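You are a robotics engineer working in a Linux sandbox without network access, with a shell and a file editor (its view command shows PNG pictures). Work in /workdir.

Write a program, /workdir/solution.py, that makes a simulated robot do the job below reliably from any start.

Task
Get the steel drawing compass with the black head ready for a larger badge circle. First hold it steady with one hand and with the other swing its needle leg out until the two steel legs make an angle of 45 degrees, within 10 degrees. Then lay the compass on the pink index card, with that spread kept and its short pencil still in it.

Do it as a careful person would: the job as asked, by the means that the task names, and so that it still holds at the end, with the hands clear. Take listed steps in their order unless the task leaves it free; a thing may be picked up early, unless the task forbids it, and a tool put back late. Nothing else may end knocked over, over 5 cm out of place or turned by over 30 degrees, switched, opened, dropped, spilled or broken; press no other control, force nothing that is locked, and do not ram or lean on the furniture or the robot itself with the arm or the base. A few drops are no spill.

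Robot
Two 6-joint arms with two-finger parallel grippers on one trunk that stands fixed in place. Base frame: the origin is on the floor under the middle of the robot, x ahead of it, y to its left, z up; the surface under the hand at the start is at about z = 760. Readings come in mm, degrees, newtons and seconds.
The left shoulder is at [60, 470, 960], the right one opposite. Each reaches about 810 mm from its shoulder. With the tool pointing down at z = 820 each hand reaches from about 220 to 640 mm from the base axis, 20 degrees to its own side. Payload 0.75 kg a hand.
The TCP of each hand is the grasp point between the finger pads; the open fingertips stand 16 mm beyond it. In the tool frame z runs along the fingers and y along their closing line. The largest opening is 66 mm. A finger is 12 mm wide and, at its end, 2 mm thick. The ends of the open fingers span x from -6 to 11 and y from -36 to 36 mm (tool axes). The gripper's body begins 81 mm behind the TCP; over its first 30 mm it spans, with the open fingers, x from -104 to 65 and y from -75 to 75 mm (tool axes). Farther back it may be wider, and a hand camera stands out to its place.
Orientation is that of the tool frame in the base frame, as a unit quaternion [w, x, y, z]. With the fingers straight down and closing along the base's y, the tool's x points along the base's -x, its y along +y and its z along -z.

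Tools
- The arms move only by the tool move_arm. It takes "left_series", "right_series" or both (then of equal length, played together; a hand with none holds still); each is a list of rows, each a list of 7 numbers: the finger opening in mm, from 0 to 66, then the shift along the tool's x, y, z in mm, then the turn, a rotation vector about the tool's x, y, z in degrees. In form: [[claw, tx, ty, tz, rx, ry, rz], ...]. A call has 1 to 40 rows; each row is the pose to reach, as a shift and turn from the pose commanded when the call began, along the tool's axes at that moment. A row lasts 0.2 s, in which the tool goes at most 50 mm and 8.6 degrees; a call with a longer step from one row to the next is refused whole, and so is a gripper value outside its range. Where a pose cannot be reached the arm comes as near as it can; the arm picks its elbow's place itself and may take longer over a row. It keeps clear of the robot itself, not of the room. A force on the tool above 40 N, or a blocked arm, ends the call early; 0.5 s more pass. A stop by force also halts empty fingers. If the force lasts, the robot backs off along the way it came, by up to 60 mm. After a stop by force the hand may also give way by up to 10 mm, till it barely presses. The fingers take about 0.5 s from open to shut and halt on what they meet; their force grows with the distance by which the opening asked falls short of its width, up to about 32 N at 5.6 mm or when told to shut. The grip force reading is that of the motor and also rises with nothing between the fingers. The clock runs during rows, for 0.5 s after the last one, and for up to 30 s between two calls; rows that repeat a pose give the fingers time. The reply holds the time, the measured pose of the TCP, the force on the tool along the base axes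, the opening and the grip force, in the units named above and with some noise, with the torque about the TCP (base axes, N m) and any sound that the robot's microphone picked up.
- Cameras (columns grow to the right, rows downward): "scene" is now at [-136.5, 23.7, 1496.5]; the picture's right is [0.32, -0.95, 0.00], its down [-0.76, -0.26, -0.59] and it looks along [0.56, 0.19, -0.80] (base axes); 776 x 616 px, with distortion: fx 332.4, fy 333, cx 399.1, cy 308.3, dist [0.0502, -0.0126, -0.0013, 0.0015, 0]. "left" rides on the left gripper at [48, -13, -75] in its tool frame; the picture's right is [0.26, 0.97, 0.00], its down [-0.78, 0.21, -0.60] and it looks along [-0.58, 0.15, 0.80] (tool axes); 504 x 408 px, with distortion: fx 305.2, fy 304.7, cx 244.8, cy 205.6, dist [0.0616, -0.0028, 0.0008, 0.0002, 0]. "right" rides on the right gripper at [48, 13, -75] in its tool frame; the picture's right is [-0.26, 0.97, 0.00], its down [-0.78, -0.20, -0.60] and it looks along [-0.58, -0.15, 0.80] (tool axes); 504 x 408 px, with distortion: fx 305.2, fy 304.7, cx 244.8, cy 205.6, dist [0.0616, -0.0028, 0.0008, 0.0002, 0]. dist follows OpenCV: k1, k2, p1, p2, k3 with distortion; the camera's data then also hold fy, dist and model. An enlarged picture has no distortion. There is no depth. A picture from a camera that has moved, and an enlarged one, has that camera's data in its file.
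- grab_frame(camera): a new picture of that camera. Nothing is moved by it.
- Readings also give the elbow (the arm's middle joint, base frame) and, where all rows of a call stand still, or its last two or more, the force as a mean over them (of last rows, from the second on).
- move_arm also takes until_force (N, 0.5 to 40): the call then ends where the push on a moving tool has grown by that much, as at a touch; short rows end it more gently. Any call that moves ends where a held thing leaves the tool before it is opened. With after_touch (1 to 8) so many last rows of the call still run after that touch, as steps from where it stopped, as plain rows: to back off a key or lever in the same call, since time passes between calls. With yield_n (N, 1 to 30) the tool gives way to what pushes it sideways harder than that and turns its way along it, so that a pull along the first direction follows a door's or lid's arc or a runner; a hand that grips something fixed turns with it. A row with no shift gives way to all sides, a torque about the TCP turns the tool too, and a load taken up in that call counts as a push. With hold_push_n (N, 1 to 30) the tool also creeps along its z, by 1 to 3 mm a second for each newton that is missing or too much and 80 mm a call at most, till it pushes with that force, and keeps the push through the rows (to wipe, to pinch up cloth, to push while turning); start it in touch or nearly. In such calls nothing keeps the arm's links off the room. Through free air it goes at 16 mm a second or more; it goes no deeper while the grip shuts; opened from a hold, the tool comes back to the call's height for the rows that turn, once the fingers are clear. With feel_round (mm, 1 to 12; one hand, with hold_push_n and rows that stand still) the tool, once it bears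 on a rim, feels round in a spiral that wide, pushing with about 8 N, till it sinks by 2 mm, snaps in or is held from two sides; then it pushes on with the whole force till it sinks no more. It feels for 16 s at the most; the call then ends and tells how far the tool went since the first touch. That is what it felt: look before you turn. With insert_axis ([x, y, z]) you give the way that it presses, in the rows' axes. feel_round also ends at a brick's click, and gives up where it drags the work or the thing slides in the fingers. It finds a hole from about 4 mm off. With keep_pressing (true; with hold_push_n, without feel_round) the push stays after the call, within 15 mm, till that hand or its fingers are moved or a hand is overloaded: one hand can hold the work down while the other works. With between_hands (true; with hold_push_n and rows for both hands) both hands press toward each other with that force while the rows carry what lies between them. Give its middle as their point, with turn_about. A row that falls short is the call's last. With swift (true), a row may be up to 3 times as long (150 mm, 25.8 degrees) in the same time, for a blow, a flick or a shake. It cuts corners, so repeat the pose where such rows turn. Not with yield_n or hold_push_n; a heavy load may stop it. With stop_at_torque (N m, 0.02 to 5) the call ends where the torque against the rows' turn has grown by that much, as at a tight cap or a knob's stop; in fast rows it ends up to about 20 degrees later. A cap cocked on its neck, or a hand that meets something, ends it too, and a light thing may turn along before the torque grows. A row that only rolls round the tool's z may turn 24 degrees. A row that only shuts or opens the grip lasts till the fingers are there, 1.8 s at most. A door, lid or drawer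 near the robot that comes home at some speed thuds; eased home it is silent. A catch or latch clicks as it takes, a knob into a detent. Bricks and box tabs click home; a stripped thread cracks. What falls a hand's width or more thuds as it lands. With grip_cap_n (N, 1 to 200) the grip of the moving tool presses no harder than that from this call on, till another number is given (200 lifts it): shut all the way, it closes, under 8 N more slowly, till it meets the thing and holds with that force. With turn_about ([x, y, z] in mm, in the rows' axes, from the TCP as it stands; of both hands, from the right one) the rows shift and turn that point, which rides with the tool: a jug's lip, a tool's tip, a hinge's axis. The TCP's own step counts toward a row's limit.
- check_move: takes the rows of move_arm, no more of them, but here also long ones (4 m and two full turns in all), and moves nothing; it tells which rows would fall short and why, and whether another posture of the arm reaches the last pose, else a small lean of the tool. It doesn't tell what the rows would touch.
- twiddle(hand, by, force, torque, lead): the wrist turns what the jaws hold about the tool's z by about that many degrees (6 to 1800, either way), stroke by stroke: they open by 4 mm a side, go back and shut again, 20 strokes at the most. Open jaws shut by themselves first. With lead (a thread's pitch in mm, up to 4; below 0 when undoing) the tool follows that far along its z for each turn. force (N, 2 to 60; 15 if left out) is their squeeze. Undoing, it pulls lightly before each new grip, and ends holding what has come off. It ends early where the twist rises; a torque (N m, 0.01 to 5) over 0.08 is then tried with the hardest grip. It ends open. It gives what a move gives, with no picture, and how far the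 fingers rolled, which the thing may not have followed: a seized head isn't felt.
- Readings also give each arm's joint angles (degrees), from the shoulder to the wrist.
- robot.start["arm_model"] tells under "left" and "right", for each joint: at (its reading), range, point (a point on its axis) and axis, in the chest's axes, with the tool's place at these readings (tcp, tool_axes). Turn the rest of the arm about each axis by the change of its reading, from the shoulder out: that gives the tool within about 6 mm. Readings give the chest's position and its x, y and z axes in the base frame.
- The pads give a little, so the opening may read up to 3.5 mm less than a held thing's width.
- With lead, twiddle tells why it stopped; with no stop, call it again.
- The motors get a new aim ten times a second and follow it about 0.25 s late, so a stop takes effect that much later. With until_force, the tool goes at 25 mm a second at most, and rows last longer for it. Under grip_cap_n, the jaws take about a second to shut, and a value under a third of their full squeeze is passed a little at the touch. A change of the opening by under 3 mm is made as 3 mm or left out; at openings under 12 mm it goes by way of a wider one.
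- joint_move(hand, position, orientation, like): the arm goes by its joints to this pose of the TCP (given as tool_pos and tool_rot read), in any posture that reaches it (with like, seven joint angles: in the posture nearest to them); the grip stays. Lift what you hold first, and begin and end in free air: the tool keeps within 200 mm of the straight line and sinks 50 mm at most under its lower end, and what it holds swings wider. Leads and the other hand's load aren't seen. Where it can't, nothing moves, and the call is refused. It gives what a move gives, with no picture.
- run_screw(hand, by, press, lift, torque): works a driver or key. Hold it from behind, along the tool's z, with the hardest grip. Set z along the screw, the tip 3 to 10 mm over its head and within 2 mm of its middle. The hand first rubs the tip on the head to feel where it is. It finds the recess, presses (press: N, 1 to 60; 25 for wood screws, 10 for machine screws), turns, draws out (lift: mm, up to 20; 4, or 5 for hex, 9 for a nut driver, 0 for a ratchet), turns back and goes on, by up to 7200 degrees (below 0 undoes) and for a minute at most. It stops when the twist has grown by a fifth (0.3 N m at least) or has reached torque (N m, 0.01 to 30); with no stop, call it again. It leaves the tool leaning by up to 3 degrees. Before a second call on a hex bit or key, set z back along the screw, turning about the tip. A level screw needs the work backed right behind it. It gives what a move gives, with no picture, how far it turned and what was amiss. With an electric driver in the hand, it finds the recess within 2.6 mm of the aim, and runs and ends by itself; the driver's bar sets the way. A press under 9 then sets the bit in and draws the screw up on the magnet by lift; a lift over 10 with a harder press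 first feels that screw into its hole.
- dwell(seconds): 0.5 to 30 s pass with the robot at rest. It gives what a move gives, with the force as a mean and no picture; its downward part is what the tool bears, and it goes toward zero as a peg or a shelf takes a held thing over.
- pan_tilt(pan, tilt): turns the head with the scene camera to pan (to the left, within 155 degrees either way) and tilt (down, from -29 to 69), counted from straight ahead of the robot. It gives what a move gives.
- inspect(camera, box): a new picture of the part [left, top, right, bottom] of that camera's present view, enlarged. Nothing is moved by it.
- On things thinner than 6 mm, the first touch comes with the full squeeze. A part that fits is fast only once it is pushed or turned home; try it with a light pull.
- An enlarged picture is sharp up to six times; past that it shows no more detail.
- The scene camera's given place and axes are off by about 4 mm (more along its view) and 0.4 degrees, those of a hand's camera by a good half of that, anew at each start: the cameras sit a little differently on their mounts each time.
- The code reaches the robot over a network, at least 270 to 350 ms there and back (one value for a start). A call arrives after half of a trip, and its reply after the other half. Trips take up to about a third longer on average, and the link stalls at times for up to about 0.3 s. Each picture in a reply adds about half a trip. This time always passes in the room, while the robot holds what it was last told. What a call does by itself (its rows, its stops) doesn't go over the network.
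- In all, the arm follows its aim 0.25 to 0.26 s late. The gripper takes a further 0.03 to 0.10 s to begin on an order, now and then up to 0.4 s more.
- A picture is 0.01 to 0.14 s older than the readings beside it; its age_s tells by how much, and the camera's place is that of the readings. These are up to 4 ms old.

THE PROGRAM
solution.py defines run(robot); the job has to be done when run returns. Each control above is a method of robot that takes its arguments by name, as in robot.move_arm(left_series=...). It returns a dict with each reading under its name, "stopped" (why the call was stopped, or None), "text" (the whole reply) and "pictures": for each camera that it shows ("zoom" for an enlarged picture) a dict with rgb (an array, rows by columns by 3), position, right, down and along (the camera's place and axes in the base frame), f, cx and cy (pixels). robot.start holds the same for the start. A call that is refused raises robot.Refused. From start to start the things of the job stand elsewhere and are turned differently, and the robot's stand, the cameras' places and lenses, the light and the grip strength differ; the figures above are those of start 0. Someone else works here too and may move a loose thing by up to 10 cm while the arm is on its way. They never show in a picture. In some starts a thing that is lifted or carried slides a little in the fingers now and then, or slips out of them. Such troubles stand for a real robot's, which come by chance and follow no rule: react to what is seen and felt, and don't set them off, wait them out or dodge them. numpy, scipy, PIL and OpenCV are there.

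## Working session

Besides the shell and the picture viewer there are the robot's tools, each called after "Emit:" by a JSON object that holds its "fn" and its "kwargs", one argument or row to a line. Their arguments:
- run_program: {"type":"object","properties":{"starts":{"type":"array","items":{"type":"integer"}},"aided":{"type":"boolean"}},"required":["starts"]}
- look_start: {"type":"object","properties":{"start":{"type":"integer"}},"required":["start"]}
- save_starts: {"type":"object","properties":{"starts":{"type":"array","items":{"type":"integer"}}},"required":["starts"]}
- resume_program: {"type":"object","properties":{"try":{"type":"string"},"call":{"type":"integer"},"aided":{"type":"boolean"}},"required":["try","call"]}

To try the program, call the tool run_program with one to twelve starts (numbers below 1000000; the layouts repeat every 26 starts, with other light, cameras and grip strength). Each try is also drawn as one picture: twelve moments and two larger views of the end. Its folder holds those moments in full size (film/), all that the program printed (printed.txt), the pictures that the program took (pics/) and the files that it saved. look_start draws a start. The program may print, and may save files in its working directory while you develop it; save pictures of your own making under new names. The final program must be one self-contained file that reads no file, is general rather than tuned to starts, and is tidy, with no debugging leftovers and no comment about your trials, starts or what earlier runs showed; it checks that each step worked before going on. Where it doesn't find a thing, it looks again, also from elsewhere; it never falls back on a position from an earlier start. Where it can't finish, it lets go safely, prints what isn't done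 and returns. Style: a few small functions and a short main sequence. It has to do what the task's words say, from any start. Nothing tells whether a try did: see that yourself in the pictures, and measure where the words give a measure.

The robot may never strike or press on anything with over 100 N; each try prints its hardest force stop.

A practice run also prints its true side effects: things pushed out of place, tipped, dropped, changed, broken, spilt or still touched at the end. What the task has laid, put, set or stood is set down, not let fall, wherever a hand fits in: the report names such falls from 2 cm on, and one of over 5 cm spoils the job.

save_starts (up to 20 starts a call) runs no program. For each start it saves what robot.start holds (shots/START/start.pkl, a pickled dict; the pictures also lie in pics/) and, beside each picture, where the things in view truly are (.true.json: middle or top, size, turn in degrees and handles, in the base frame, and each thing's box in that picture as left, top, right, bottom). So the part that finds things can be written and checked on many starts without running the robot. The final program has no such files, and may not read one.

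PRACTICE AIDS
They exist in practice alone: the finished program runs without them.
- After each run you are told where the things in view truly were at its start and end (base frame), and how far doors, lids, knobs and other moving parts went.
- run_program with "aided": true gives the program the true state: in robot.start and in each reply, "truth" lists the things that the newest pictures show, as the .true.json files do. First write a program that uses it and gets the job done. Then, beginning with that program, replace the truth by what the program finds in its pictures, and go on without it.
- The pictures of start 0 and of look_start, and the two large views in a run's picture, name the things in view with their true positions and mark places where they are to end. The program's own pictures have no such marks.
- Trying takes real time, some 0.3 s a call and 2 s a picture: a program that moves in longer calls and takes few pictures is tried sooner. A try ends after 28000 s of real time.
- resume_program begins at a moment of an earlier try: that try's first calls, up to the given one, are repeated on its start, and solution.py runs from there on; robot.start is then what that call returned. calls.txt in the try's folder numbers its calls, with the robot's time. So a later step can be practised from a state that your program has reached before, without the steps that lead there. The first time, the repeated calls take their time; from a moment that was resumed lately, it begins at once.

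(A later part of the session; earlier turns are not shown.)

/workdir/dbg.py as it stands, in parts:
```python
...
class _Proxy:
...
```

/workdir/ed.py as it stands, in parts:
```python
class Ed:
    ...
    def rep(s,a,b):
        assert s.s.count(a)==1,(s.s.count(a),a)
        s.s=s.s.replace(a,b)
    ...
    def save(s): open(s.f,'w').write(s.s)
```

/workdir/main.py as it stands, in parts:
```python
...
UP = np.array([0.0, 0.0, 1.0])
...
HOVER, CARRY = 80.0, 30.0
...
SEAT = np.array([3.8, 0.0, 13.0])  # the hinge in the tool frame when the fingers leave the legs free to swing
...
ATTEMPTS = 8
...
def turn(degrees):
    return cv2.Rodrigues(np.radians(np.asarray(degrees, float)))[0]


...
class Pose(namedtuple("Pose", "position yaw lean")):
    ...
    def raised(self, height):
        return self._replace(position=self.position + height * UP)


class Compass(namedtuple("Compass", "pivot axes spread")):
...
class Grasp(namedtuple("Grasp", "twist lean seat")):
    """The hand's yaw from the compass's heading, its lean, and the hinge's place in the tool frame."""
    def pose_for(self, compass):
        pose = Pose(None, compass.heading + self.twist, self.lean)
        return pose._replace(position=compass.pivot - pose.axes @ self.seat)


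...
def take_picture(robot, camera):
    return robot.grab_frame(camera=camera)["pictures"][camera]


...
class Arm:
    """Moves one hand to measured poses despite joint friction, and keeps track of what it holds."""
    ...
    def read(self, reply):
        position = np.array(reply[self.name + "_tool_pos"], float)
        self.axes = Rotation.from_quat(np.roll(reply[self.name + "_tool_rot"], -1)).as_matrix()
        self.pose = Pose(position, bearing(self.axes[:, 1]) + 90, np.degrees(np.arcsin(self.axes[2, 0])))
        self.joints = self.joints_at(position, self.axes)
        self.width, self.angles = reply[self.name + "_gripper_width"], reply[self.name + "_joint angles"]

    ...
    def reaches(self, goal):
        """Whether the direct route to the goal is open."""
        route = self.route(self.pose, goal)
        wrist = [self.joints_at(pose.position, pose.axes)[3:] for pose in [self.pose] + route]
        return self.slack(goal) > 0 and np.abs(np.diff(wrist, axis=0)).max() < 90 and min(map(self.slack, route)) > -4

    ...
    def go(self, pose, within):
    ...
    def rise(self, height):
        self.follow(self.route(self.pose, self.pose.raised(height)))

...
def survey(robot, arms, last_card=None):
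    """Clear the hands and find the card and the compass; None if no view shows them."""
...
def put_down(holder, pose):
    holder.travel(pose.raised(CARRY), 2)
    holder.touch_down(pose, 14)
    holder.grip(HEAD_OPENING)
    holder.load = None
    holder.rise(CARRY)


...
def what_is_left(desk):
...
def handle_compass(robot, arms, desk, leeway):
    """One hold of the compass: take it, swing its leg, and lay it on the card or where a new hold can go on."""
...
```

```bash
cd /workdir && sed -n 300,620p main.py
```

```text
    view, grid = top_view(picture, image, centre, np.add(half, 70), scale)
    disc = cv2.getStructuringElement(cv2.MORPH_ELLIPSE, (int(12 / scale) * 2 + 1,) * 2)
    ground = cv2.morphologyEx(view, cv2.MORPH_CLOSE, disc)
    too_far = (np.abs(grid - centre)[..., :2] > half).any(axis=-1)
    stencils = (compass_stencil(shape, scale) for shape in shapes)
    matches = best_matches((ground - view) / np.maximum(ground, 0.15), grid, stencils, count, too_far)
    return [shapes[index]._replace(pivot=point - shapes[index].axes @ MIDDLE) for point, index, _ in matches]


def fit_compass(picture, image, guess, height_doubt):
    """Pull the guess onto the image's edges. Also gives the share of each part's outline that fits."""
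    compass, sigmas = guess, np.array([20, 20, height_doubt, 3, 3, 20, 20, 0.5])
    glare = 0.0  # how much wider the bright parts look than they are
    for reach in (3, 3, 2.4, 2, 1.4, 1.4, 1, 1, 1, 1):
        points, normals, names = outline(compass, picture["position"])
        sides = np.array([PARTS[name].side for name in names])
        points += glare * np.abs(sides)[:, None] * normals
        offsets, rises, in_view = find_edges(picture, image, points, normals, reach)
        if in_view.sum() < 30:
            return guess, dict.fromkeys(PARTS, 0.0)
        ground = np.percentile(np.nan_to_num(sample(picture, image, (points + 3 * normals)[None, in_view])), 70)
        weights = np.clip(rises / (0.35 * max(ground, 0.1)), 0, 1) ** 2 * in_view
        levers = np.radians(np.cross(points - compass.pivot, normals))
        slopes = np.column_stack([normals, levers, levers @ compass.axes[:, 2] * sides / 2, np.abs(sides)])
        drift = np.r_[compass.pivot - guess.pivot, turn_of(compass.axes @ guess.axes.T),
                      compass.spread - guess.spread, glare]
        step = robust_step(slopes, offsets, weights, drift, sigmas, reach / 2.5)
        compass = Compass(compass.pivot + step[:3], turn(step[3:6]) @ compass.axes, compass.spread + step[6])
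        glare += step[7]
    fits = (weights > 0.25) & (np.abs(offsets) < 0.7)
    return compass, {name: fits[names == name].sum() / max(in_view[names == name].sum(), 4) for name in PARTS}


def find_compass(picture, guess, within, spread_within=0, height_doubt=5):
    """The compass, with its pencil, near the guess; None if the picture does not show it there."""
    shapes = [Compass(guess.pivot, turn(UP * yaw) @ guess.axes, guess.spread + change)
              for yaw in range(-20, 21, 4) for change in range(-spread_within, spread_within + 1, 4)]
    for image in (tint(picture), tint(picture, dark=20)):
        match, = match_compass(picture, image, shapes, guess.middle, (within, within), 1.0)
        compass, fits = fit_compass(picture, image, match, height_doubt)
        shares = [fits[name] for name in ("needle leg", "pencil leg", "pencil")]
        if min(shares) > 0.3 and np.mean(shares) > 0.6:
            return compass
    return None


def card_stencil(yaw, scale):
    corners = np.array([(1, 1), (1, -1), (-1, -1), (-1, 1)])
    face, rimmed = (silhouette([corners * half @ turn(UP * yaw)[:2, :2].T], scale)
                    for half in (CARD_HALF - scale / 2, CARD_HALF + 10))
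    return (2 * face - rimmed) / face.sum()


def find_card(picture, centre, half, least=0.5):
    """The card, as a pink oblong with wood round it, if it scores at least that much; else None."""
    colours, yaws = pink_or_wood(picture), np.arange(0, 180, 10)
    for scale in (3.0, 1.0):
        view, grid = top_view(picture, colours, centre, np.add(half, 90), scale)
        remoteness = norm(grid - centre, axis=-1) * 1e-4
        (centre, index, score), = best_matches(view, grid, (card_stencil(yaw, scale) for yaw in yaws), 1, remoteness)
        card, half, yaws = Card(centre, yaws[index]), (10, 10), yaws[index] + np.arange(-9, 10, 1.5)
    pink = top_view(picture, colours, centre, (90, 90), 1.0)[0].clip(0) * card_stencil(card.yaw, 1.0).clip(0)
    return card if min(score, pink.sum()) >= least else None


def free_spots(picture, compass):
    """Places that have bare desk all round once the compass is lifted."""
    view, grid = top_view(picture, pink_or_wood(picture), compass.middle, (400, 400), 3.0)
    under_compass = (view == 0) & (norm(grid - compass.middle, axis=-1) < 65)
    bare = cv2.medianBlur(np.uint8((view < 0) | under_compass), 3)
    roomy = 3.0 * cv2.distanceTransform(np.pad(bare, 1), cv2.DIST_L2, 5)[1:-1, 1:-1] > 65
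    return grid[::7, ::7][roomy[::7, ::7]]


# ---------------------------------------------------------------- an arm

class Arm:
    """Moves one hand to measured poses despite joint friction, and keeps track of what it holds."""

    def __init__(self, robot, name):
        self.robot, self.name = robot, name
        self.side = 1 if name == "left" else -1
        self.shoulder = np.array([60.0, 470.0 * self.side, 960.0])
        self.lag = np.zeros((3, 6))  # how far each joint trails its aim when rising [1] and falling [-1]
        self.caution = 0.0  # extra slack asked of new plans once a goal has turned out to be out of reach
        self.opening, self.camera_shift, self.desk_z = 66.0, np.zeros(3), DESK_Z
        self.load = self.grasp = self.origin = self.other = None
        self.read(robot.start)
        self.aim = self.joints
        self.calibrated(robot.start["pictures"][name])

    def read(self, reply):
        position = np.array(reply[self.name + "_tool_pos"], float)
        self.axes = Rotation.from_quat(np.roll(reply[self.name + "_tool_rot"], -1)).as_matrix()
        self.pose = Pose(position, bearing(self.axes[:, 1]) + 90, np.degrees(np.arcsin(self.axes[2, 0])))
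        self.joints = self.joints_at(position, self.axes)
        self.width, self.angles = reply[self.name + "_gripper_width"], reply[self.name + "_joint angles"]

    def joints_at(self, position, axes):
        wrist = position - HAND * axes[:, 2] - self.shoulder
        elbow = np.arccos(np.clip((wrist @ wrist - UPPER_ARM ** 2 - FOREARM ** 2) / (2 * UPPER_ARM * FOREARM), -1, 1))
        rise = np.arctan2(FOREARM * np.sin(elbow), UPPER_ARM + FOREARM * np.cos(elbow))
        waist, shoulder, elbow = bearing(wrist), np.degrees(np.arccos(unit(wrist)[2]) - rise), np.degrees(elbow)
        forearm = turn(UP * waist) @ turn([0, shoulder + elbow, 0])
        return np.r_[waist, shoulder, elbow, Rotation.from_matrix(forearm.T @ axes).as_euler("ZYZ", degrees=True)]

    def tool_at(self, joints):
        upper_arm = turn(UP * joints[0]) @ turn([0, joints[1], 0])
        forearm = upper_arm @ turn([0, joints[2], 0])
        axes = forearm @ Rotation.from_euler("ZYZ", joints[3:], degrees=True).as_matrix()
        return self.shoulder + (UPPER_ARM * upper_arm + FOREARM * forearm + HAND * axes)[:, 2], axes

    def route(self, start, goal):
        """Poses from start to goal, on an arc round the shoulder."""
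        ends = []
        for position, yaw, lean in (start, goal):
            offset = position - self.shoulder
            ends.append([norm(offset[:2]), offset[2], bearing(offset), yaw - bearing(offset), lean])
        change = np.subtract(ends[1], ends[0])
        change[2:] = wrap(change[2:])
        count = int(norm(change / [28, 28, 3, 6, 6])) + 1
        return [Pose(self.shoulder + turn(UP * waist) @ [radius, 0, height], waist + roll, lean)
                for radius, height, waist, roll, lean in np.linspace(ends[0], ends[0] + change, count + 1)[1:]]

    def slack(self, pose):
        """The least room, in mm or degrees, to the arm's reach, its wrist's stops and the robot's platform."""
        axes = pose.axes
        stretch = UPPER_ARM + FOREARM - 20 - norm(pose.position - HAND * axes[:, 2] - self.shoulder)
        corners = pose.position + GRIPPER_CORNERS @ axes.T
        room = min(stretch, np.maximum(corners[:, 0] - PLATFORM_X, corners[:, 2] - PLATFORM_Z).min())
        if room < 0:
            return room
        *_, twist, bend, roll = self.joints_at(pose.position, axes)
        return min(room, 165 - abs(twist), 4 * (bend - 5), 4 * (123 - bend), 173 - abs(roll))

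    def effort(self, goal):
        """The way to the goal and the wrist's roll on it, as one number."""
        roll = self.joints_at(goal.position, goal.axes)[5] - self.joints[5]
        return norm(goal.position - self.pose.position) + 2 * abs(roll)

    def reaches(self, goal):
        """Whether the direct route to the goal is open."""
        route = self.route(self.pose, goal)
        wrist = [self.joints_at(pose.position, pose.axes)[3:] for pose in [self.pose] + route]
        return self.slack(goal) > 0 and np.abs(np.diff(wrist, axis=0)).max() < 90 and min(map(self.slack, route)) > -4

    def play(self, aims):
        """Send joint aims as rows of move_arm."""
        path = [self.aim]
        for aim in aims:
            (here, here_axes), (there, there_axes) = self.tool_at(path[-1]), self.tool_at(aim)
            count = int(max(norm(there - here) / 40, norm(turn_of(here_axes.T @ there_axes)) / 7.5)) + 1
            path += list(np.linspace(path[-1], aim, count + 1)[1:])
        for first in range(1, len(path), 23):
            here, here_axes = self.tool_at(self.aim)
            rows = [np.r_[self.opening, (there - here) @ here_axes, turn_of(here_axes.T @ there_axes)].tolist()
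                    for there, there_axes in map(self.tool_at, path[first:first + 23])]
            reply = self.robot.move_arm(**{self.name + "_series": rows})
            self.read(reply)
            self.aim = path[first + len(rows) - 1]
            if reply["stopped"] or "out of reach" in reply["text"]:
                self.aim = self.joints
                self.jump(self.pose.position, self.axes)
                raise Setback(f"the {self.name} hand stopped short: {reply['stopped'] or 'out of reach'}")

    def jump(self, position, axes):
        """Go by the joints, which also makes the commanded pose known exactly."""
        orientation = np.roll(Rotation.from_matrix(axes).as_quat(), 1)
        self.read(self.robot.joint_move(hand=self.name, position=position.tolist(),
                                        orientation=orientation.tolist(), like=list(self.angles)))
        self.aim = self.joints_at(position, axes)

    def follow(self, poses):
        """Pass through the poses, aiming each joint beyond its goal by its lag."""
        joints, ways, aims = self.joints, np.zeros(6, int), []
        for pose in poses:
            goal = self.joints_at(pose.position, pose.axes)
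            moves = np.abs(goal - joints) > 0.07
            ways = np.where(moves, np.sign(goal - joints), ways).astype(int)
            joints = np.where(moves, goal, joints)
            aims.append(np.where(ways, joints + self.lag[ways, range(6)], self.aim))
        self.play(aims)
        self.lag[ways, range(6)] = np.clip(self.aim - self.joints, -5, 5)

    def go(self, pose, within):
        if not self.reaches(pose):
            self.caution += 15
            raise Setback(f"the {self.name} hand can't get there")
        for _ in range(5):
            self.follow(self.route(self.pose, pose))
            if norm(self.pose.position - pose.position) < within:
                break

    def travel(self, pose, within=4):
        """Like go, but turns round nearer to the shoulder if the wrist's stop lies in the way."""
        if self.slack(pose) > 0 and not self.reaches(pose):
            spot = np.array([400, 240 * self.side, max(pose.position[2], self.pose.position[2])])
            self.go(Pose(spot, bearing(self.shoulder - spot), pose.lean), 20)
        self.go(pose, within)

    def grip(self, opening):
        self.opening = float(opening)
        self.play([self.aim])

    def touch_down(self, pose, doubt):
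        """Sink towards the pose in small steps until the desk holds the fingertips back, then ease the press."""
        self.follow(self.route(self.pose, pose.raised(doubt)))
        start, lag = self.pose, self.aim - self.joints_at(self.pose.position, pose.axes)
        for depth in np.arange(2, 2 * doubt + 16, 2):
            before = self.pose.position[2]
            self.play([self.joints_at(start.position - depth * UP, pose.axes) + lag])
            if self.pose.position[2] > max(before - 1, start.position[2] - depth + 3):
                self.desk_z = self.pose.position[2] - 15.5
                self.play([self.joints_at(start.position - (depth - 8) * UP, pose.axes) + lag])
                return
        raise Setback("no desk under the fingers")

    def rise(self, height):
        self.follow(self.route(self.pose, self.pose.raised(height)))

    def park(self, place=REST_PLACES[0]):
        position = np.multiply(place, [1, self.side, 1])
        pose = Pose(position, bearing(self.shoulder - position), 0.0)
        if norm(self.pose.position - pose.position) > 30:
            if self.pose.position[2] < DESK_Z + 120:
                self.rise(DESK_Z + 130 - self.pose.position[2])
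            self.opening = 66.0
            self.follow(self.route(self.pose, pose))
            self.jump(pose.position, pose.axes)

    def calibrated(self, picture):
        shift = camera_shift(picture, self.pose.position, self.axes, self.width) if self.width > 60 else None
        if shift is not None:
            self.camera_shift = shift
        return dict(picture, position=picture["position"] + self.axes @ self.camera_shift)

    def look(self):
        self.read(self.robot.dwell(seconds=0.5))
        return self.calibrated(take_picture(self.robot, self.name))

    def sight_from(self, pose, opening, guess, within):
        """The compass as this hand's camera and readings place it, seen from the pose or from higher up."""
        self.opening = opening
        for height in (0, 20):
            self.travel(pose.raised(height))
            compass = find_compass(self.look(), guess, within, height_doubt=within / 3)
            if compass:
                return compass
        raise Setback(f"the {self.name} hand doesn't see the compass where it should be")

    def carried(self):
        return Compass(self.pose.position + self.axes @ self.load.pivot, self.axes @ self.load.axes, self.load.spread)

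    def take_on(self, compass):
        seat = (compass.pivot - self.pose.position) @ self.axes
        self.load = Compass(seat, self.axes.T @ compass.axes, compass.spread)
        self.grasp = Grasp(wrap(self.pose.yaw - compass.heading), self.grasp.lean, seat)

    def overshoot(self):
        """How far the held compass sits ahead of its proper seat."""
        return (self.load.pivot - SEAT) @ self.load.axes[:, 0]

    def check_load(self, spread_within=4):
        """Measure how the compass sits in the fingers."""
        compass = find_compass(self.look(), self.carried(), 10, spread_within, height_doubt=3)
        if compass is None or not 10 < self.width < 19:
            raise Setback(f"the {self.name} hand doesn't hold the compass as it should")
        self.take_on(compass)
        return compass


# ---------------------------------------------------------------- planning

def sweep_pose(compass):
    """The pose and opening from which closing the fingers brings the needle leg to its place."""
    shut_at = TARGET_SPREAD + 14 * np.sign(TARGET_SPREAD - compass.spread)
    now, then = (swung(*PUSH_POINT, spread) for spread in (compass.spread, shut_at))
    pose = Pose(None, compass.heading + 180 + 18 * compass.needle_side, HOLD_LEAN)
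    pose = pose._replace(position=compass.pivot + compass.axes @ then - pose.axes @ [3, 0, 7])
    return pose, min(2 * norm(then - now) + 16, 66)


def meeting_pose(holder, grasp, compass):
    """The nearest pose of the holding hand at which the other hand gets at the needle leg, or None.

    The two arms' readings disagree about where the compass is, so the other hand needs ample slack.
    """
    swinger, poses = holder.other, []
    for x, y, heading in product(range(320, 420, 30), range(-150, 151, 25), range(-100, 101, 5)):
        there = compass.placed([x, y, holder.desk_z + PIVOT_HEIGHT + CARRY], heading)
        pose = grasp.pose_for(there)
        if holder.slack(pose) >= 18 + holder.caution and swinger.slack(sweep_pose(there)[0]) >= 60 + swinger.caution:
            poses.append(pose)
    return min(poses, key=holder.effort, default=None)


def layings(holder, grasp, compass, card):
    """Yield the poses that centre the compass on the card, each after its flaw: overhang and want of slack."""
    for heading in np.arange(0, 360, 4) + card.yaw:
        there = compass.placed([*card.centre[:2], holder.desk_z + PIVOT_HEIGHT], heading)
        there = there._replace(pivot=there.pivot - turn(UP * card.yaw) @ [*np.mean(there.span_on(card), axis=0), 0])
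        pose = grasp.pose_for(there)
        slack = holder.slack(pose)
        if slack >= 3:
            yield there.overhang(card) + max(15 + holder.caution - slack, 0) / 2, pose


def laying_flaws(arms, compass, card):
    """For each arm and lean, the least flaw with which it can lay the spread compass on the card."""
    compass = compass._replace(spread=TARGET_SPREAD)
    return {(arm, lean): min((flaw for flaw, _ in layings(arm, Grasp(0, lean, SEAT), compass, card)), default=np.inf)
            for lean, arm in product((HOLD_LEAN, 15.0, 0.0), arms)}


def card_pose(holder, card, leeway):
    """The pose that lays the held compass on the card, unless another grasp does it better by over leeway."""
    compass = holder.carried()
    allowed = min(laying_flaws((holder, holder.other), compass, card).values()) + leeway
    options = [(flaw + holder.effort(pose) / 100, pose)
               for flaw, pose in layings(holder, holder.grasp, compass, card) if flaw <= allowed]
    return min(options, key=lambda option: option[0])[1] if options else None
```

```bash
cd /workdir && sed -n 620,900p main.py; echo ------; cat dbg.py; echo -----; diff <(cat main.py dbg.py) solution.py; cat ed.py; cat lg.sh
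```

```text
    return min(options, key=lambda option: option[0])[1] if options else None


def ranked_grasps(arms, compass, card):
    """Ways to hold the compass, best first. Rank 2 can finish the job, 1 can swing the leg, 0 can only carry."""
    flaws, ways = laying_flaws(arms, compass, card), []
    for (arm, lean), flaw in flaws.items():
        grasp, lays = Grasp(0, lean, SEAT), flaw < min(flaws.values()) + 4
        if compass.is_spread(6):
            rank = 2 * lays
        else:
            rank = 1 + lays if lean == HOLD_LEAN and meeting_pose(arm, grasp, compass) else 0
        ways.append((rank, arm, grasp))
    return sorted(ways, key=lambda way: -way[0])


def choose_grasp(arms, desk):
    """The best arm and grasp that get at the compass: square on, or askew where the wrist needs that."""
    ways = ranked_grasps(arms, desk.compass, desk.card)
    for margin, (_, arm, grasp), twist in product((18, 3), ways, (0, 7, -7, 14, -14)):
        pose = grasp._replace(twist=twist).pose_for(desk.compass)
        if min(arm.slack(pose), arm.slack(pose.raised(HOVER))) >= margin + arm.caution:
            return arm, grasp._replace(twist=twist)
    raise Setback("the compass lies out of reach")


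def relay_pose(holder, desk, card):
    """A pose near by that lays the compass on bare desk so that a new grasp can go on from there."""
    compass = holder.carried()
    ways = [(arm, grasp) for rank, arm, grasp in ranked_grasps((holder, holder.other), compass, card) if rank]
    spots = [spot for spot in desk.free_spots if norm((spot - card.centre)[:2]) > 120]
    spots.sort(key=lambda spot: norm(spot - compass.middle))
    for (arm, grasp), spot, change in product(ways, spots, sorted(range(-165, 181, 15), key=abs)):
        there = compass.placed([0, 0, 0], compass.heading + change)
        there = there._replace(pivot=[*spot[:2], holder.desk_z + PIVOT_HEIGHT] - there.middle)
        pose = holder.grasp.pose_for(there)
        if holder.slack(pose) >= 20 and arm.slack(grasp.pose_for(there)) >= 40:
            return pose
    return holder.origin


# ---------------------------------------------------------------- the steps of the job

def spot_compass(robot, camera, picture, card):
    """Search the picture for the compass, on the card and all over, and confirm it in an enlarged one."""
    shapes = [Compass(np.zeros(3), turn(UP * heading) @ turn([flip, 0, 0]), spread)
              for heading, flip, spread in product(range(0, 360, 10), (0, 180), (20, 45))]
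    size, height_doubt = (np.array([130, 104]), 1) if camera == "scene" else (np.array([200, 160]), 10)
    for centre, half, count in ((card.centre, (50, 50), 1), (*SEARCH_AREA, 6)):
        for guess in match_compass(picture, tint(picture), shapes, centre + PIVOT_HEIGHT * UP, half, 2.0, count):
            corner = np.clip(project(picture, guess.middle) - size / 2, 0, picture["rgb"].shape[1::-1] - size)
            zoom = robot.inspect(camera=camera, box=np.r_[corner, corner + size].astype(int).tolist())
            compass = find_compass(zoom["pictures"]["zoom"], guess, 10, 16, height_doubt)
            if compass:
                return compass
    return None


def viewpoints(robot, arms):
    """Yield a camera for each new view of the desk: with the hands and the head elsewhere, then from the hands."""
    pan, tilt = robot.start["head pan, tilt"]
    for aside, place in product((0, 30, -30), REST_PLACES):
        clear_hands(robot, arms, place)
        robot.pan_tilt(pan=pan + aside, tilt=tilt)
        yield "scene"
    for place, arm in product(REST_PLACES[::-1], arms):
        clear_hands(robot, arms, place)
        yield arm.name


def survey(robot, arms, last_card=None):
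    """Clear the hands and find the card and the compass; None if no view shows them."""
    card = None
    for camera in viewpoints(robot, arms):
        picture = take_picture(robot, camera)
        card = last_card and find_card(picture, last_card.centre, NEAR) or find_card(picture, *SEARCH_AREA) or card
        compass = card and spot_compass(robot, camera, picture, card)
        if compass:
            return Desk(compass, card, free_spots(picture, compass))
    return None


def pick_up(arms, desk):
    """Take the compass by its head, anew if it sits badly, and lift it. Returns the arm that holds it."""
    arm, grasp = choose_grasp(arms, desk)
    arm.other.park()
    compass = desk.compass
    for height, opening, within in ((HOVER, 66, 40), (CARRY, HEAD_OPENING, 12)):
        compass = arm.sight_from(grasp.pose_for(compass).raised(height), opening, compass, within)
    pose = grasp.pose_for(compass)
    for allowed in (1.5, 2, np.inf):
        arm.go(pose.raised(CARRY - 8), 2)
        arm.touch_down(pose, 8)
        arm.origin, arm.grasp = arm.pose, grasp
        arm.take_on(compass)
        arm.grip(0)
        compass = arm.check_load()
        if abs(arm.overshoot()) < allowed:
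            break
        arm.grip(HEAD_OPENING)
        pose = pose._replace(position=pose.position + arm.overshoot() * compass.axes[:, 0])
    arm.go(arm.origin.raised(CARRY), 5)
    return arm


def sweep(holder, swinger, compass):
    """Lower a finger beside the needle leg and close the gripper in steps until the spread is right."""
    pose, opening = sweep_pose(compass)
    for height, width, within in ((50, 66, 35), (24, opening, 10)):
        compass = swinger.sight_from(pose.raised(height), width, compass, within)._replace(spread=compass.spread)
        pose, _ = sweep_pose(compass)
    swinger.go(pose.raised(20), 2)
    swinger.go(pose, 3)
    way = np.sign(TARGET_SPREAD - compass.spread)
    while way * (TARGET_SPREAD - holder.load.spread) > 2.5 and swinger.opening > 8:
        swinger.grip(max(swinger.opening - np.clip(abs(TARGET_SPREAD - holder.load.spread), 3.5, 20), 5))
        holder.check_load(spread_within=16)
    swinger.grip(max(opening - 10, swinger.opening))
    swinger.go(pose.raised(35), 8)


def swing_leg(holder):
    """Hold the compass still between the arms and bring its needle leg to the wanted spread."""
    pose = meeting_pose(holder, holder.grasp, holder.carried())
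    if pose is None or holder.grasp.lean != HOLD_LEAN:
        return
    holder.travel(pose)
    for _ in range(3):
        compass = holder.check_load(spread_within=12)
        has_slid = abs(holder.overshoot()) > 4
        if compass.is_spread(5) or has_slid:
            break
        sweep(holder, holder.other, compass)
    holder.other.park()


def aim_at_card(robot, holder, card, leeway):
    """Carry the compass over the card. Returns the pose that lays it there, or None, and the card."""
    seen = None
    for _ in range(6):
        card = seen or find_card(take_picture(robot, "scene"), card.centre, NEAR) or card
        pose = card_pose(holder, card, leeway + 4 if seen else leeway)
        if pose is None and seen:
            holder.caution += 15
        if pose is None or seen and norm((pose.position - holder.pose.position)[:2]) < 25:
            return pose, card
        holder.travel(pose.raised(CARRY))
        holder.check_load()
        seen = find_card(holder.look(), np.r_[card.centre[:2], holder.desk_z], (30, 30), least=0.25)
    return None, card


def put_down(holder, pose):
    holder.travel(pose.raised(CARRY), 2)
    holder.touch_down(pose, 14)
    holder.grip(HEAD_OPENING)
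    holder.load = None
    holder.rise(CARRY)


def clear_hands(robot, arms, place):
    """Withdraw an open hand first. A shut one may hold the compass, so it opens only back down on the desk."""
    for arm in sorted(arms, key=lambda arm: -arm.opening):
        try:
            if arm.opening == 0:
                put_down(arm, arm.origin)
            elif arm.opening < HEAD_OPENING:
                arm.grip(HEAD_OPENING)
            arm.park(place)
        except (Setback, robot.Refused) as trouble:
            print("While clearing the hands:", trouble)


def what_is_left(desk):
    if desk is None:
        return "the compass with its pencil and the card were not both found"
    if not desk.compass.is_spread(8):
        return f"the legs stand at {desk.compass.spread:.0f} degrees"
    if desk.compass.overhang(desk.card) > 12:
        return "the compass does not lie on the card"
    return None


def handle_compass(robot, arms, desk, leeway):
    """One hold of the compass: take it, swing its leg, and lay it on the card or where a new hold can go on."""
    holder, pose, card = pick_up(arms, desk), None, desk.card
    held_square = abs(holder.grasp.twist) < 8
    if held_square and not holder.load.is_spread(6):
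        swing_leg(holder)
    if held_square and holder.load.is_spread(6):
        pose, card = aim_at_card(robot, holder, card, leeway)
    put_down(holder, pose or relay_pose(holder, desk, card))


def run(robot):
    arms = Arm(robot, "left"), Arm(robot, "right")
    arms[0].other, arms[1].other = arms[::-1]
    desk = survey(robot, arms)
    for attempt in range(ATTEMPTS):
        if desk is None or not what_is_left(desk):
            break
        try:
            handle_compass(robot, arms, desk, leeway=6 + 2 * attempt)
        except (Setback, robot.Refused) as trouble:
            print("Setback:", trouble)
        desk = survey(robot, arms, desk.card)
    if what_is_left(desk):
        print("Not done:", what_is_left(desk))
    else:
        print(f"Done: the compass lies on the card, spread to {desk.compass.spread:.0f} degrees.")
------


# ================= development logging
import pickle as _pk, time as _t
np.set_printoptions(precision=1,suppress=True,linewidth=220)
_LOG=open('log.txt','w'); _REC=[]; _S=dict(n=0,clock=0,pic=None)
def _log(*a): print(*a,file=_LOG,flush=True)
def _c(c): return None if c is None else f"piv {c.pivot} h {c.heading:.1f} up {np.degrees(c.axes[:2,2])} s {c.spread:.1f}"
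def _p(p): return None if p is None else f"{p.position} yaw {wrap(p.yaw):.1f} lean {p.lean:.1f}"
class _Proxy:
    def __init__(s,r): s._r=r; s.start=r.start; s.Refused=r.Refused
    def __getattr__(s,name):
        def call(**k):
            _S['n']+=1
            try: r=getattr(s._r,name)(**k)
            except Exception as e: _log('   EXC',name,e); raise
            _S['clock']=r.get('clock') or _S['clock']
            for c in r.get('pictures') or {}: _S['pic']=f"{_S['n']:03d}_{c}"
            if name in('move_arm','joint_move'):
                h=k.get('hand') or ('left' if 'left_series' in k else 'right')
                odd=[l for l in r['text'].split('\n') if ':' not in l or 'reach' in l or 'sound' in l or 'heard' in l]
                _log(f"    {_S['n']} {r['clock']} {name[0]}{h[0]}",np.array(r[h+'_tool_pos']),'q',np.delete(np.array(r[h+'_joint angles']),2).round().astype(int),'F',np.array(r[h+'_force']).round().astype(int),'w',r[h+'_gripper_width'],r['stopped'] or '',odd or '')
            for t in r.get('truth') or []:
                if t['name']=='compass needle leg': _S['truth']=t
                if t['name']=='compass needle leg' and name in('grab_frame','inspect'): _log('      TRUTH',t.get('pivot'),t.get('axis'),t.get('now'),t.get('handles'))
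            return r
        return call
def _wrap(owner,name,before=None,after=None):
    f=owner[name] if isinstance(owner,dict) else getattr(owner,name)
    def g(*a,**k):
        if before: _log(before(*a,**k))
        r=f(*a,**k)
        if after: _log(after(r,*a,**k))
        return r
    if isinstance(owner,dict): owner[name]=g
    else: setattr(owner,name,g)
_G=globals()
def _fit(r,pic,image,guess,*a,**k):
    _REC.append((_S['pic'],{k:v for k,v in pic.items() if k!='rgb'},tuple(guess),tuple(r[0]),r[1],_S.get('truth'))); _pk.dump(_REC,open('rec.pkl','wb'))
    return f"  FIT {_S['pic']} {_c(r[0])} | {' '.join('%.2f'%v for v in r[1].values())} | match d {guess.pivot-r[0].pivot}"
_wrap(_G,'fit_compass',after=_fit)
_wrap(_G,'find_compass',after=lambda r,p,g,*a,**k:f"  FIND {'NONE' if r is None else r.pivot-g.pivot} guess {_c(g)}")
_wrap(_G,'find_card',after=lambda r,*a,**k:f"  CARD {_S['pic']} {r}")
_wrap(_G,'camera_shift',after=lambda r,*a,**k:f"  SHIFT {r}")
for _n in('relay_pose',): _wrap(_G,_n,after=lambda r,*a,_n=_n,**k:f"  {_n} {a[0].name} {_p(r)}")
for _n in('survey','pick_up','swing_leg','sweep','aim_at_card','put_down','clear_hands'): _wrap(_G,_n,before=lambda *a,_n=_n,**k:f"== {_n} call {_S['n']} t {_S['clock']}")
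_wrap(Arm,'go',after=lambda r,s,p,*a,**k:f"  go {s.name} {_p(p)} err {s.pose.position-p.position} lag {s.lag[1]} {s.lag[2]}")
_wrap(Arm,'touch_down',after=lambda r,s,p,*a,**k:f"  TOUCH {s.name} {_p(p)} err {s.pose.position-p.position}")
_wrap(Arm,'take_on',after=lambda r,s,*a,**k:f"  SEAT u {s.grasp.seat@Pose(None,0,s.grasp.lean).axes[0]:.1f} v {-s.grasp.seat@Pose(None,0,s.grasp.lean).axes[2]:.1f} y {s.grasp.seat[1]:.1f} w {s.width} twist {s.grasp.twist:.1f} pitch {np.degrees(np.arcsin(s.load.axes[2,0]))-s.grasp.lean:.1f} roll {np.degrees(s.load.axes[1,2]):.1f} s {s.load.spread:.1f}")
_wrap(_G,'what_is_left',after=lambda r,d:f'  LEFT {r} overhang {d and d.compass.overhang(d.card):.1f}' if d else '  LEFT none')
Setback.__init__=lambda s,m:(_log('!! SETBACK',m),Exception.__init__(s,m))[1]
_run=run
def run(robot):
    _run(_Proxy(robot)); _log('END',_S['n'],_S['clock'])
-----
883a884,897
> def run(robot):
>     p=_Proxy(robot); p.start=dict(robot.start)
>     p.start['pictures']={c:take_picture(robot,c) for c in ('left','right')}
>     l=Arm(p,'left'); l.opening=0.0
>     o=Grasp(7,30.,SEAT).pose_for(Compass(np.array([495,679,768.]),turn(UP*27.5),20))
>     def shot():
>         l.look(); pic=take_picture(robot,'scene'); c=np.clip(project(pic,l.pose.position)-[65,52],0,[640,500])
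>         robot.inspect(camera='scene',box=np.r_[c,c+[130,104]].astype(int).tolist()); print(l.pose.position.round(),l.width)
>     shot(); l.rise(70); shot()
>     r=l.route(l.pose,o.raised(100))
>     try:
>         l.follow(r[:len(r)//2]); shot(); l.follow(r[len(r)//2:]); shot()
>         put_down(l,o); shot()
>     except Setback as e: print(e,l.pose.position)
class Ed:
    def __init__(s,f='main.py'): s.f=f; s.s=open(f).read()
    def rep(s,a,b):
        assert s.s.count(a)==1,(s.s.count(a),a)
        s.s=s.s.replace(a,b)
    def between(s,a,b,new):
        i=s.s.index(a); j=s.s.index(b,i) if b else len(s.s)
        s.s=s.s[:i]+new+s.s[j:]
    def save(s): open(s.f,'w').write(s.s)
#!/bin/bash
# brief log
grep -v "^    [0-9]\|SHIFT\|FIND \[" runs/$1/log.txt | sed 's/ lag \[.*//; s/| match.*//; s/np.float64//' | cut -c1-${2:-170}
```

```bash
cd /workdir && ls runs | tail -20; ls runs/029_start31024; cat runs/029_start31024/printed.txt; cat runs/029_start31024/calls.txt | cut -c1-150 | sed -n 20,62p
```

```text
023_start7000
023_start7001
023_start7011
023_start7014
028_start20016
028_start20028
029_start31001
029_start31006
029_start31009
029_start31012
029_start31013
029_start31016
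029_start31019
029_start31022
029_start31024
029_start31026
029_start31028
029_start31030
030_start31024
031_start31024
calls.txt
film
film.png
pics
printed.txt
solution.py
Setback: the left hand doesn't hold the compass as it should
Setback: the left hand doesn't see the compass where it should be
Not done: the compass with its pencil and the card were not both found
20 34.8 s move_arm
21 35.8 s move_arm
22 36.8 s move_arm
23 37.8 s move_arm
24 39.0 s move_arm
25 40.3 s dwell
26 40.6 s grab_frame
27 42.1 s move_arm
28 43.1 s move_arm
29 44.1 s move_arm
30 45.1 s move_arm
31 46.1 s move_arm
32 47.1 s move_arm
33 48.2 s move_arm
34 49.2 s move_arm
35 50.2 s move_arm
36 51.2 s move_arm
37 52.8 s move_arm
38 54.1 s dwell
39 54.4 s grab_frame
40 55.9 s move_arm
41 61.9 s move_arm
42 64.3 s move_arm
43 65.3 s move_arm
44 66.3 s move_arm
45 67.3 s move_arm
46 68.6 s dwell
47 68.9 s grab_frame
48 70.8 s move_arm
49 72.4 s move_arm
50 77.8 s move_arm
51 80.8 s move_arm
52 81.9 s joint_move
53 83.2 s pan_tilt
54 83.6 s grab_frame
55 84.4 s inspect
56 88.8 s inspect
57 90.0 s inspect
58 91.2 s inspect
59 92.5 s inspect
60 93.7 s inspect
61 94.9 s inspect
62 99.3 s move_arm
```

```bash
cd /workdir && cp main.py main_v6.py && python - <<'E'
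from ed import Ed
e=Ed()
e.rep('''def clear_hands(robot, arms, place):''','''def take_back(holder):
    """Put the compass down where it was taken. Held by its thin stem it may droop, so from afar it comes in high."""
    high = holder.origin.raised(CARRY + HOVER)
    if holder.width < 10 and norm(holder.pose.position - high.position) > 400 and holder.reaches(high):
        holder.rise(HOVER)
        holder.go(high, 10)
    put_down(holder, holder.origin)


def clear_hands(robot, arms, place):''')
e.rep('''                put_down(arm, arm.origin)
''','''                take_back(arm)
''')
e.save()
E
cat main.py dbg.py > solution.py && cat >> solution.py <<'E'
def run(robot):
    p=_Proxy(robot); p.start=dict(robot.start)
    p.start['pictures']={c:take_picture(robot,c) for c in ('left','right')}
    p.start.setdefault('head pan, tilt',[45,53])
    print(p.start['head pan, tilt'])
    arms=Arm(p,'left'),Arm(p,'right'); arms[0].other,arms[1].other=arms[::-1]
    l=arms[0]; l.opening=0.0
    l.origin=Grasp(7,30.,SEAT).pose_for(Compass(np.array([495,679,768.]),turn(UP*27.5),20))
    desk=survey(p,arms)
    for attempt in range(ATTEMPTS):
        if desk is None or not what_is_left(desk): break
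        try: handle_compass(p,arms,desk,leeway=6+2*attempt)
        except (Setback,robot.Refused) as trouble: print("Setback:",trouble)
        desk=survey(p,arms,desk.card)
    print(what_is_left(desk))
E
awk 'length>120' main.py
```

```text
(no output)
```

Emit:
{"fn": "resume_program", "kwargs": {
  "try": "029_start31024",
  "call": 46
}}

```text
start 31024: the program ran to its end; ended at 346 s after 188 calls; force stops 0; side effects: none; picture: runs/032_start31024/film.png
truly, at the start (base frame, mm): drawing compass middle [534.0, 685.0, 765.0], turned -45.0 degrees; index card middle [679.0, 430.0, 761.0], turned -136.0 degrees; compass head middle [495.0, 679.0, 765.0], turned to 11.8 degrees (shut 0.0, open 48.0); short pencil middle [552.0, 685.0, 766.0], turned 30.0 degrees
truly, at the end (base frame, mm): drawing compass middle [680.0, 419.0, 767.0], turned -58.0 degrees; compass needle leg middle [666.0, 452.0, 766.0], turned to 46.2 degrees (shut 6.0, open 90.0); index card middle [678.0, 430.0, 761.0], turned -137.0 degrees; compass head middle [640.0, 422.0, 768.0], turned to 23.1 degrees (shut 0.0, open 48.0); short pencil middle [697.0, 414.0, 768.0], turned 18.0 degrees; compass clamp nut middle [716.0, 411.0, 768.0], turned to 0.0 degrees (shut 0.0, open 180.0)
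truly, parts that move: compass head turns from 0 (shut) to 48 (open) degrees: 11.8 at the start, 11.8 to 23.1 on the way, 23.1 at the end; compass needle leg turns from 6 (shut) to 90 (open) degrees: 23.8 at the start, 23.7 to 46.2 on the way, 46.2 at the end; compass clamp nut turns from 0 (shut) to 180 (open) degrees: 0 at the start, 0 to 0 on the way, 0 at the end; right table drawer slides from 0 (shut) to 300 (open) mm: 0 at the start, 0 to 0 on the way, 0 at the end; left table drawer slides from 0 (shut) to 300 (open) mm: 0 at the start, 0 to 0 on the way, 0 at the end
[18.5, 34.7]
None
```

View /workdir/runs/032_start31024/film.png

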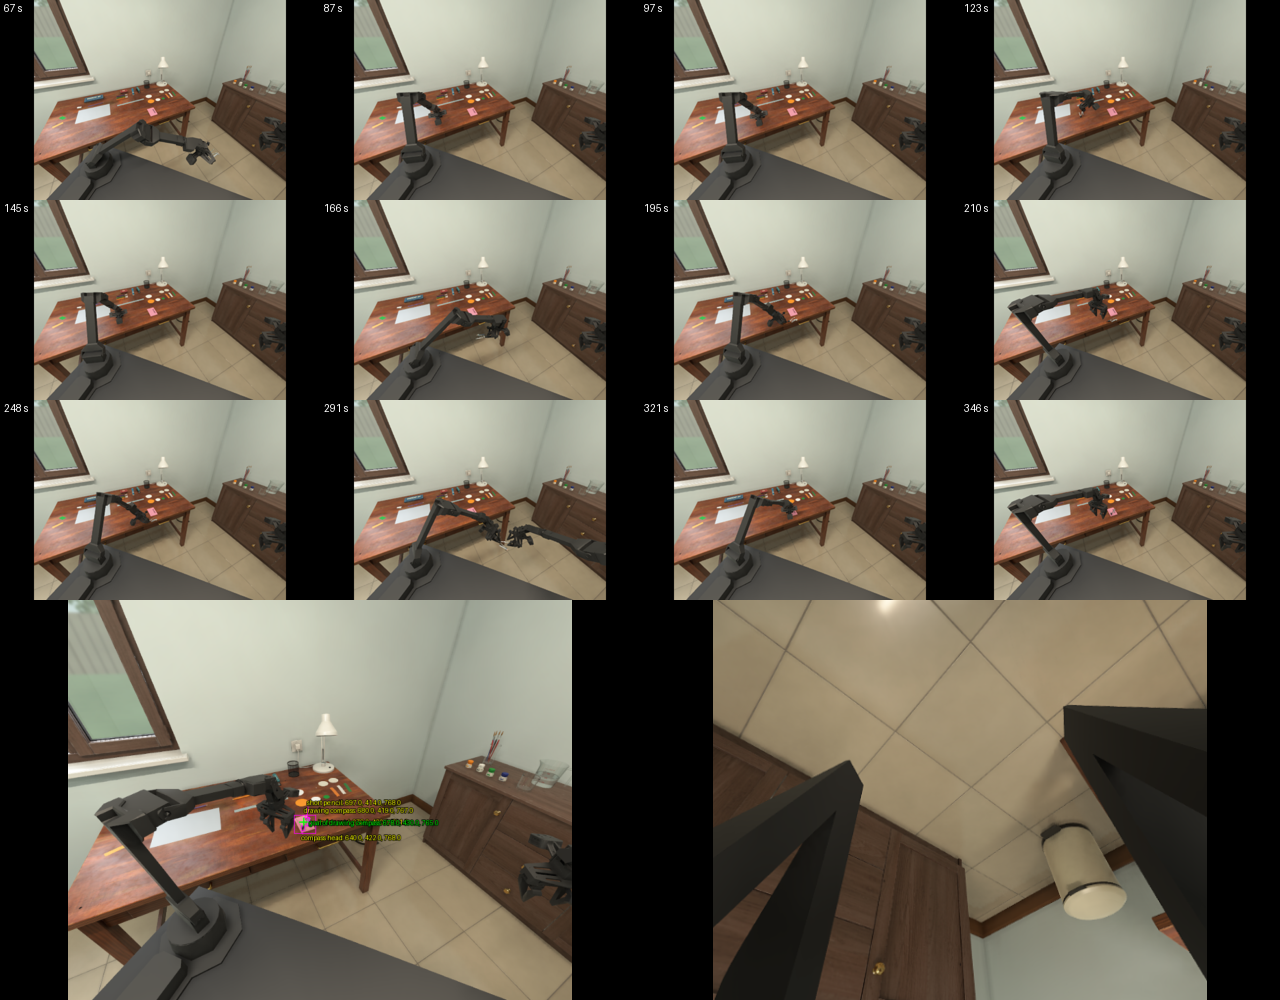

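```bash
cd /workdir && ./lg.sh 032_start31024 | grep -v "FIT\|CARD" | head -70; cp main.py solution.py; python -m pyflakes main.py 2>&1 | head; python -c "import ast;ast.parse(open('solution.py').read())"
```

```text
== survey call 0 t 0
== clear_hands call 0 t 0
  go left [486.9 673.5 887.4] yaw 34.5 lean 30.0 err [ 2.9 -7.4 -2.8]
== put_down call 4 t 80.0
  go left [486.9 673.5 807.4] yaw 34.5 lean 30.0 err [-0.6 -3.5 -2.9]
  TOUCH left [486.9 673.5 777.4] yaw 34.5 lean 30.0 err [ 1.1 -9.  -0.8]
  FIND NONE guess piv [618. 485. 765.] h 0.0 up [0. 0.] s 45.0
  LEFT the legs stand at 21 degrees overhang 282.3
== pick_up call 29 t 110.4
  go left [501.5 692.  854.3] yaw 39.2 lean 30.0 err [-0.2  0.8 -0.6]
  go left [505.1 685.8 802.4] yaw 38.5 lean 30.0 err [-1.4 -1.7 -6.2]
  go left [506.7 682.2 796.2] yaw 38.0 lean 30.0 err [ 0.1  0.  -0.2]
  TOUCH left [506.7 682.2 774.2] yaw 38.0 lean 30.0 err [ 0.9 -0.5  3. ]
  SEAT u 9.3 v 12.3 y -1.0 w 29.9 twist -0.6 pitch -2.8 roll -0.3 s 20.0
  SEAT u 10.4 v 11.8 y 0.0 w 15.2 twist 0.6 pitch -2.5 roll 2.2 s 20.1
  go left [507.6 681.7 807.2] yaw 37.3 lean 30.1 err [2.9 0.  0.7]
== swing_leg call 54 t 148.7
  go left [ 342.6 -117.7  808.4] yaw -44.4 lean 30.0 err [ 0.4  0.6 -1.6]
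  SEAT u 19.5 v 16.5 y 1.0 w 14.1 twist -3.2 pitch -0.0 roll 1.7 s 20.6
  relay_pose left [505.4 412.5 783.1] yaw -44.3 lean 30.0
== put_down call 59 t 159.3
  go left [400.  240.  813.1] yaw 145.9 lean 30.0 err [ 0.8 -0.1 -2.2]
  go left [505.4 412.5 813.1] yaw -44.3 lean 30.0 err [ 0.5 -0.9  1.5]
  TOUCH left [505.4 412.5 783.1] yaw -44.3 lean 30.0 err [  1.8   0.5 -11.7]
== survey call 86 t 199.1
== clear_hands call 86 t 199.1
  FIND NONE guess piv [605.6 479.8 765. ] h -10.0 up [0. 0.] s 45.0
  LEFT the legs stand at 19 degrees overhang 86.3
== pick_up call 94 t 209.8
  go left [530.2 405.6 854.5] yaw -43.3 lean 30.0 err [-0.4  1.1 -0.5]
  go left [523.4 405.1 792.8] yaw -40.8 lean 30.0 err [0.8 2.  1.7]
  go left [525.1 399.1 788.6] yaw -41.2 lean 30.0 err [-0.3  0.6 -0.9]
  TOUCH left [525.1 399.1 766.6] yaw -41.2 lean 30.0 err [0.4 1.4 5.3]
  SEAT u 10.4 v 14.7 y 1.4 w 30.2 twist 0.3 pitch -1.9 roll 0.1 s 20.2
  SEAT u 12.8 v 12.2 y 0.3 w 15.1 twist 2.0 pitch -1.2 roll 1.4 s 20.0
  go left [527.3 397.1 788.6] yaw -41.2 lean 30.0 err [-0.9  0.7 -0.6]
  TOUCH left [527.3 397.1 766.6] yaw -41.2 lean 30.0 err [-0.9  0.4  5.1]
  SEAT u 8.8 v 12.2 y -2.7 w 30.0 twist 1.4 pitch -1.3 roll 1.3 s 20.0
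  SEAT u 9.6 v 10.4 y 0.2 w 15.3 twist -0.6 pitch 0.5 roll 1.7 s 20.3
  go left [526.4 397.5 801.7] yaw -41.1 lean 29.6 err [-1.5 -0.6 -0.9]
== swing_leg call 127 t 255.3
  go left [382.   84.4 801.5] yaw -100.6 lean 30.0 err [-0.5  0.6 -1.2]
  SEAT u 9.9 v 10.4 y 0.4 w 15.3 twist -0.4 pitch 0.3 roll 1.6 s 20.3
== sweep call 131 t 261.9
  go right [400.6  15.1 845.2] yaw 97.2 lean 30.0 err [-0.8 -0.6 -2.7]
  go right [408.7   9.6 816. ] yaw 102.4 lean 30.0 err [-2.3  1.4 -0.1]
  go right [407.7  12.  812. ] yaw 103.0 lean 30.0 err [ 1.2 -1.5 -0.3]
  go right [407.7  12.  792. ] yaw 103.0 lean 30.0 err [2.3 1.  0. ]
  SEAT u 9.9 v 10.6 y 0.5 w 15.3 twist -0.7 pitch 0.4 roll 2.0 s 23.6
  SEAT u 10.2 v 10.3 y 0.7 w 15.3 twist -1.1 pitch 0.6 roll 1.6 s 39.9
  SEAT u 10.1 v 10.2 y 0.9 w 15.3 twist -1.2 pitch 1.0 roll 1.2 s 44.3
  go right [407.7  12.  827. ] yaw 103.0 lean 30.0 err [ 0.8 -1.3 -1.9]
  SEAT u 10.2 v 9.9 y 0.8 w 15.3 twist -1.2 pitch 1.5 roll 0.8 s 44.2
== aim_at_card call 160 t 304.2
  go left [400.  240.  801.2] yaw 145.9 lean 30.0 err [ 0.4 -3.  -1.2]
  go left [631.3 422.  801. ] yaw 27.3 lean 30.0 err [-3.3 -1.4 -1.4]
  SEAT u 10.0 v 10.2 y -0.0 w 15.3 twist -1.3 pitch 2.1 roll -0.8 s 43.8
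== put_down call 168 t 320.7
  go left [634.5 407.8 801.3] yaw 24.2 lean 30.0 err [-0.1 -0.3 -1. ]
  TOUCH left [634.5 407.8 771.3] yaw 24.2 lean 30.0 err [ 1.8 -0.4  9.6]
== survey call 179 t 333.2
== clear_hands call 179 t 333.2
  LEFT None overhang 5.4
  LEFT None overhang 5.4
python3.13: No module named pyflakes
```

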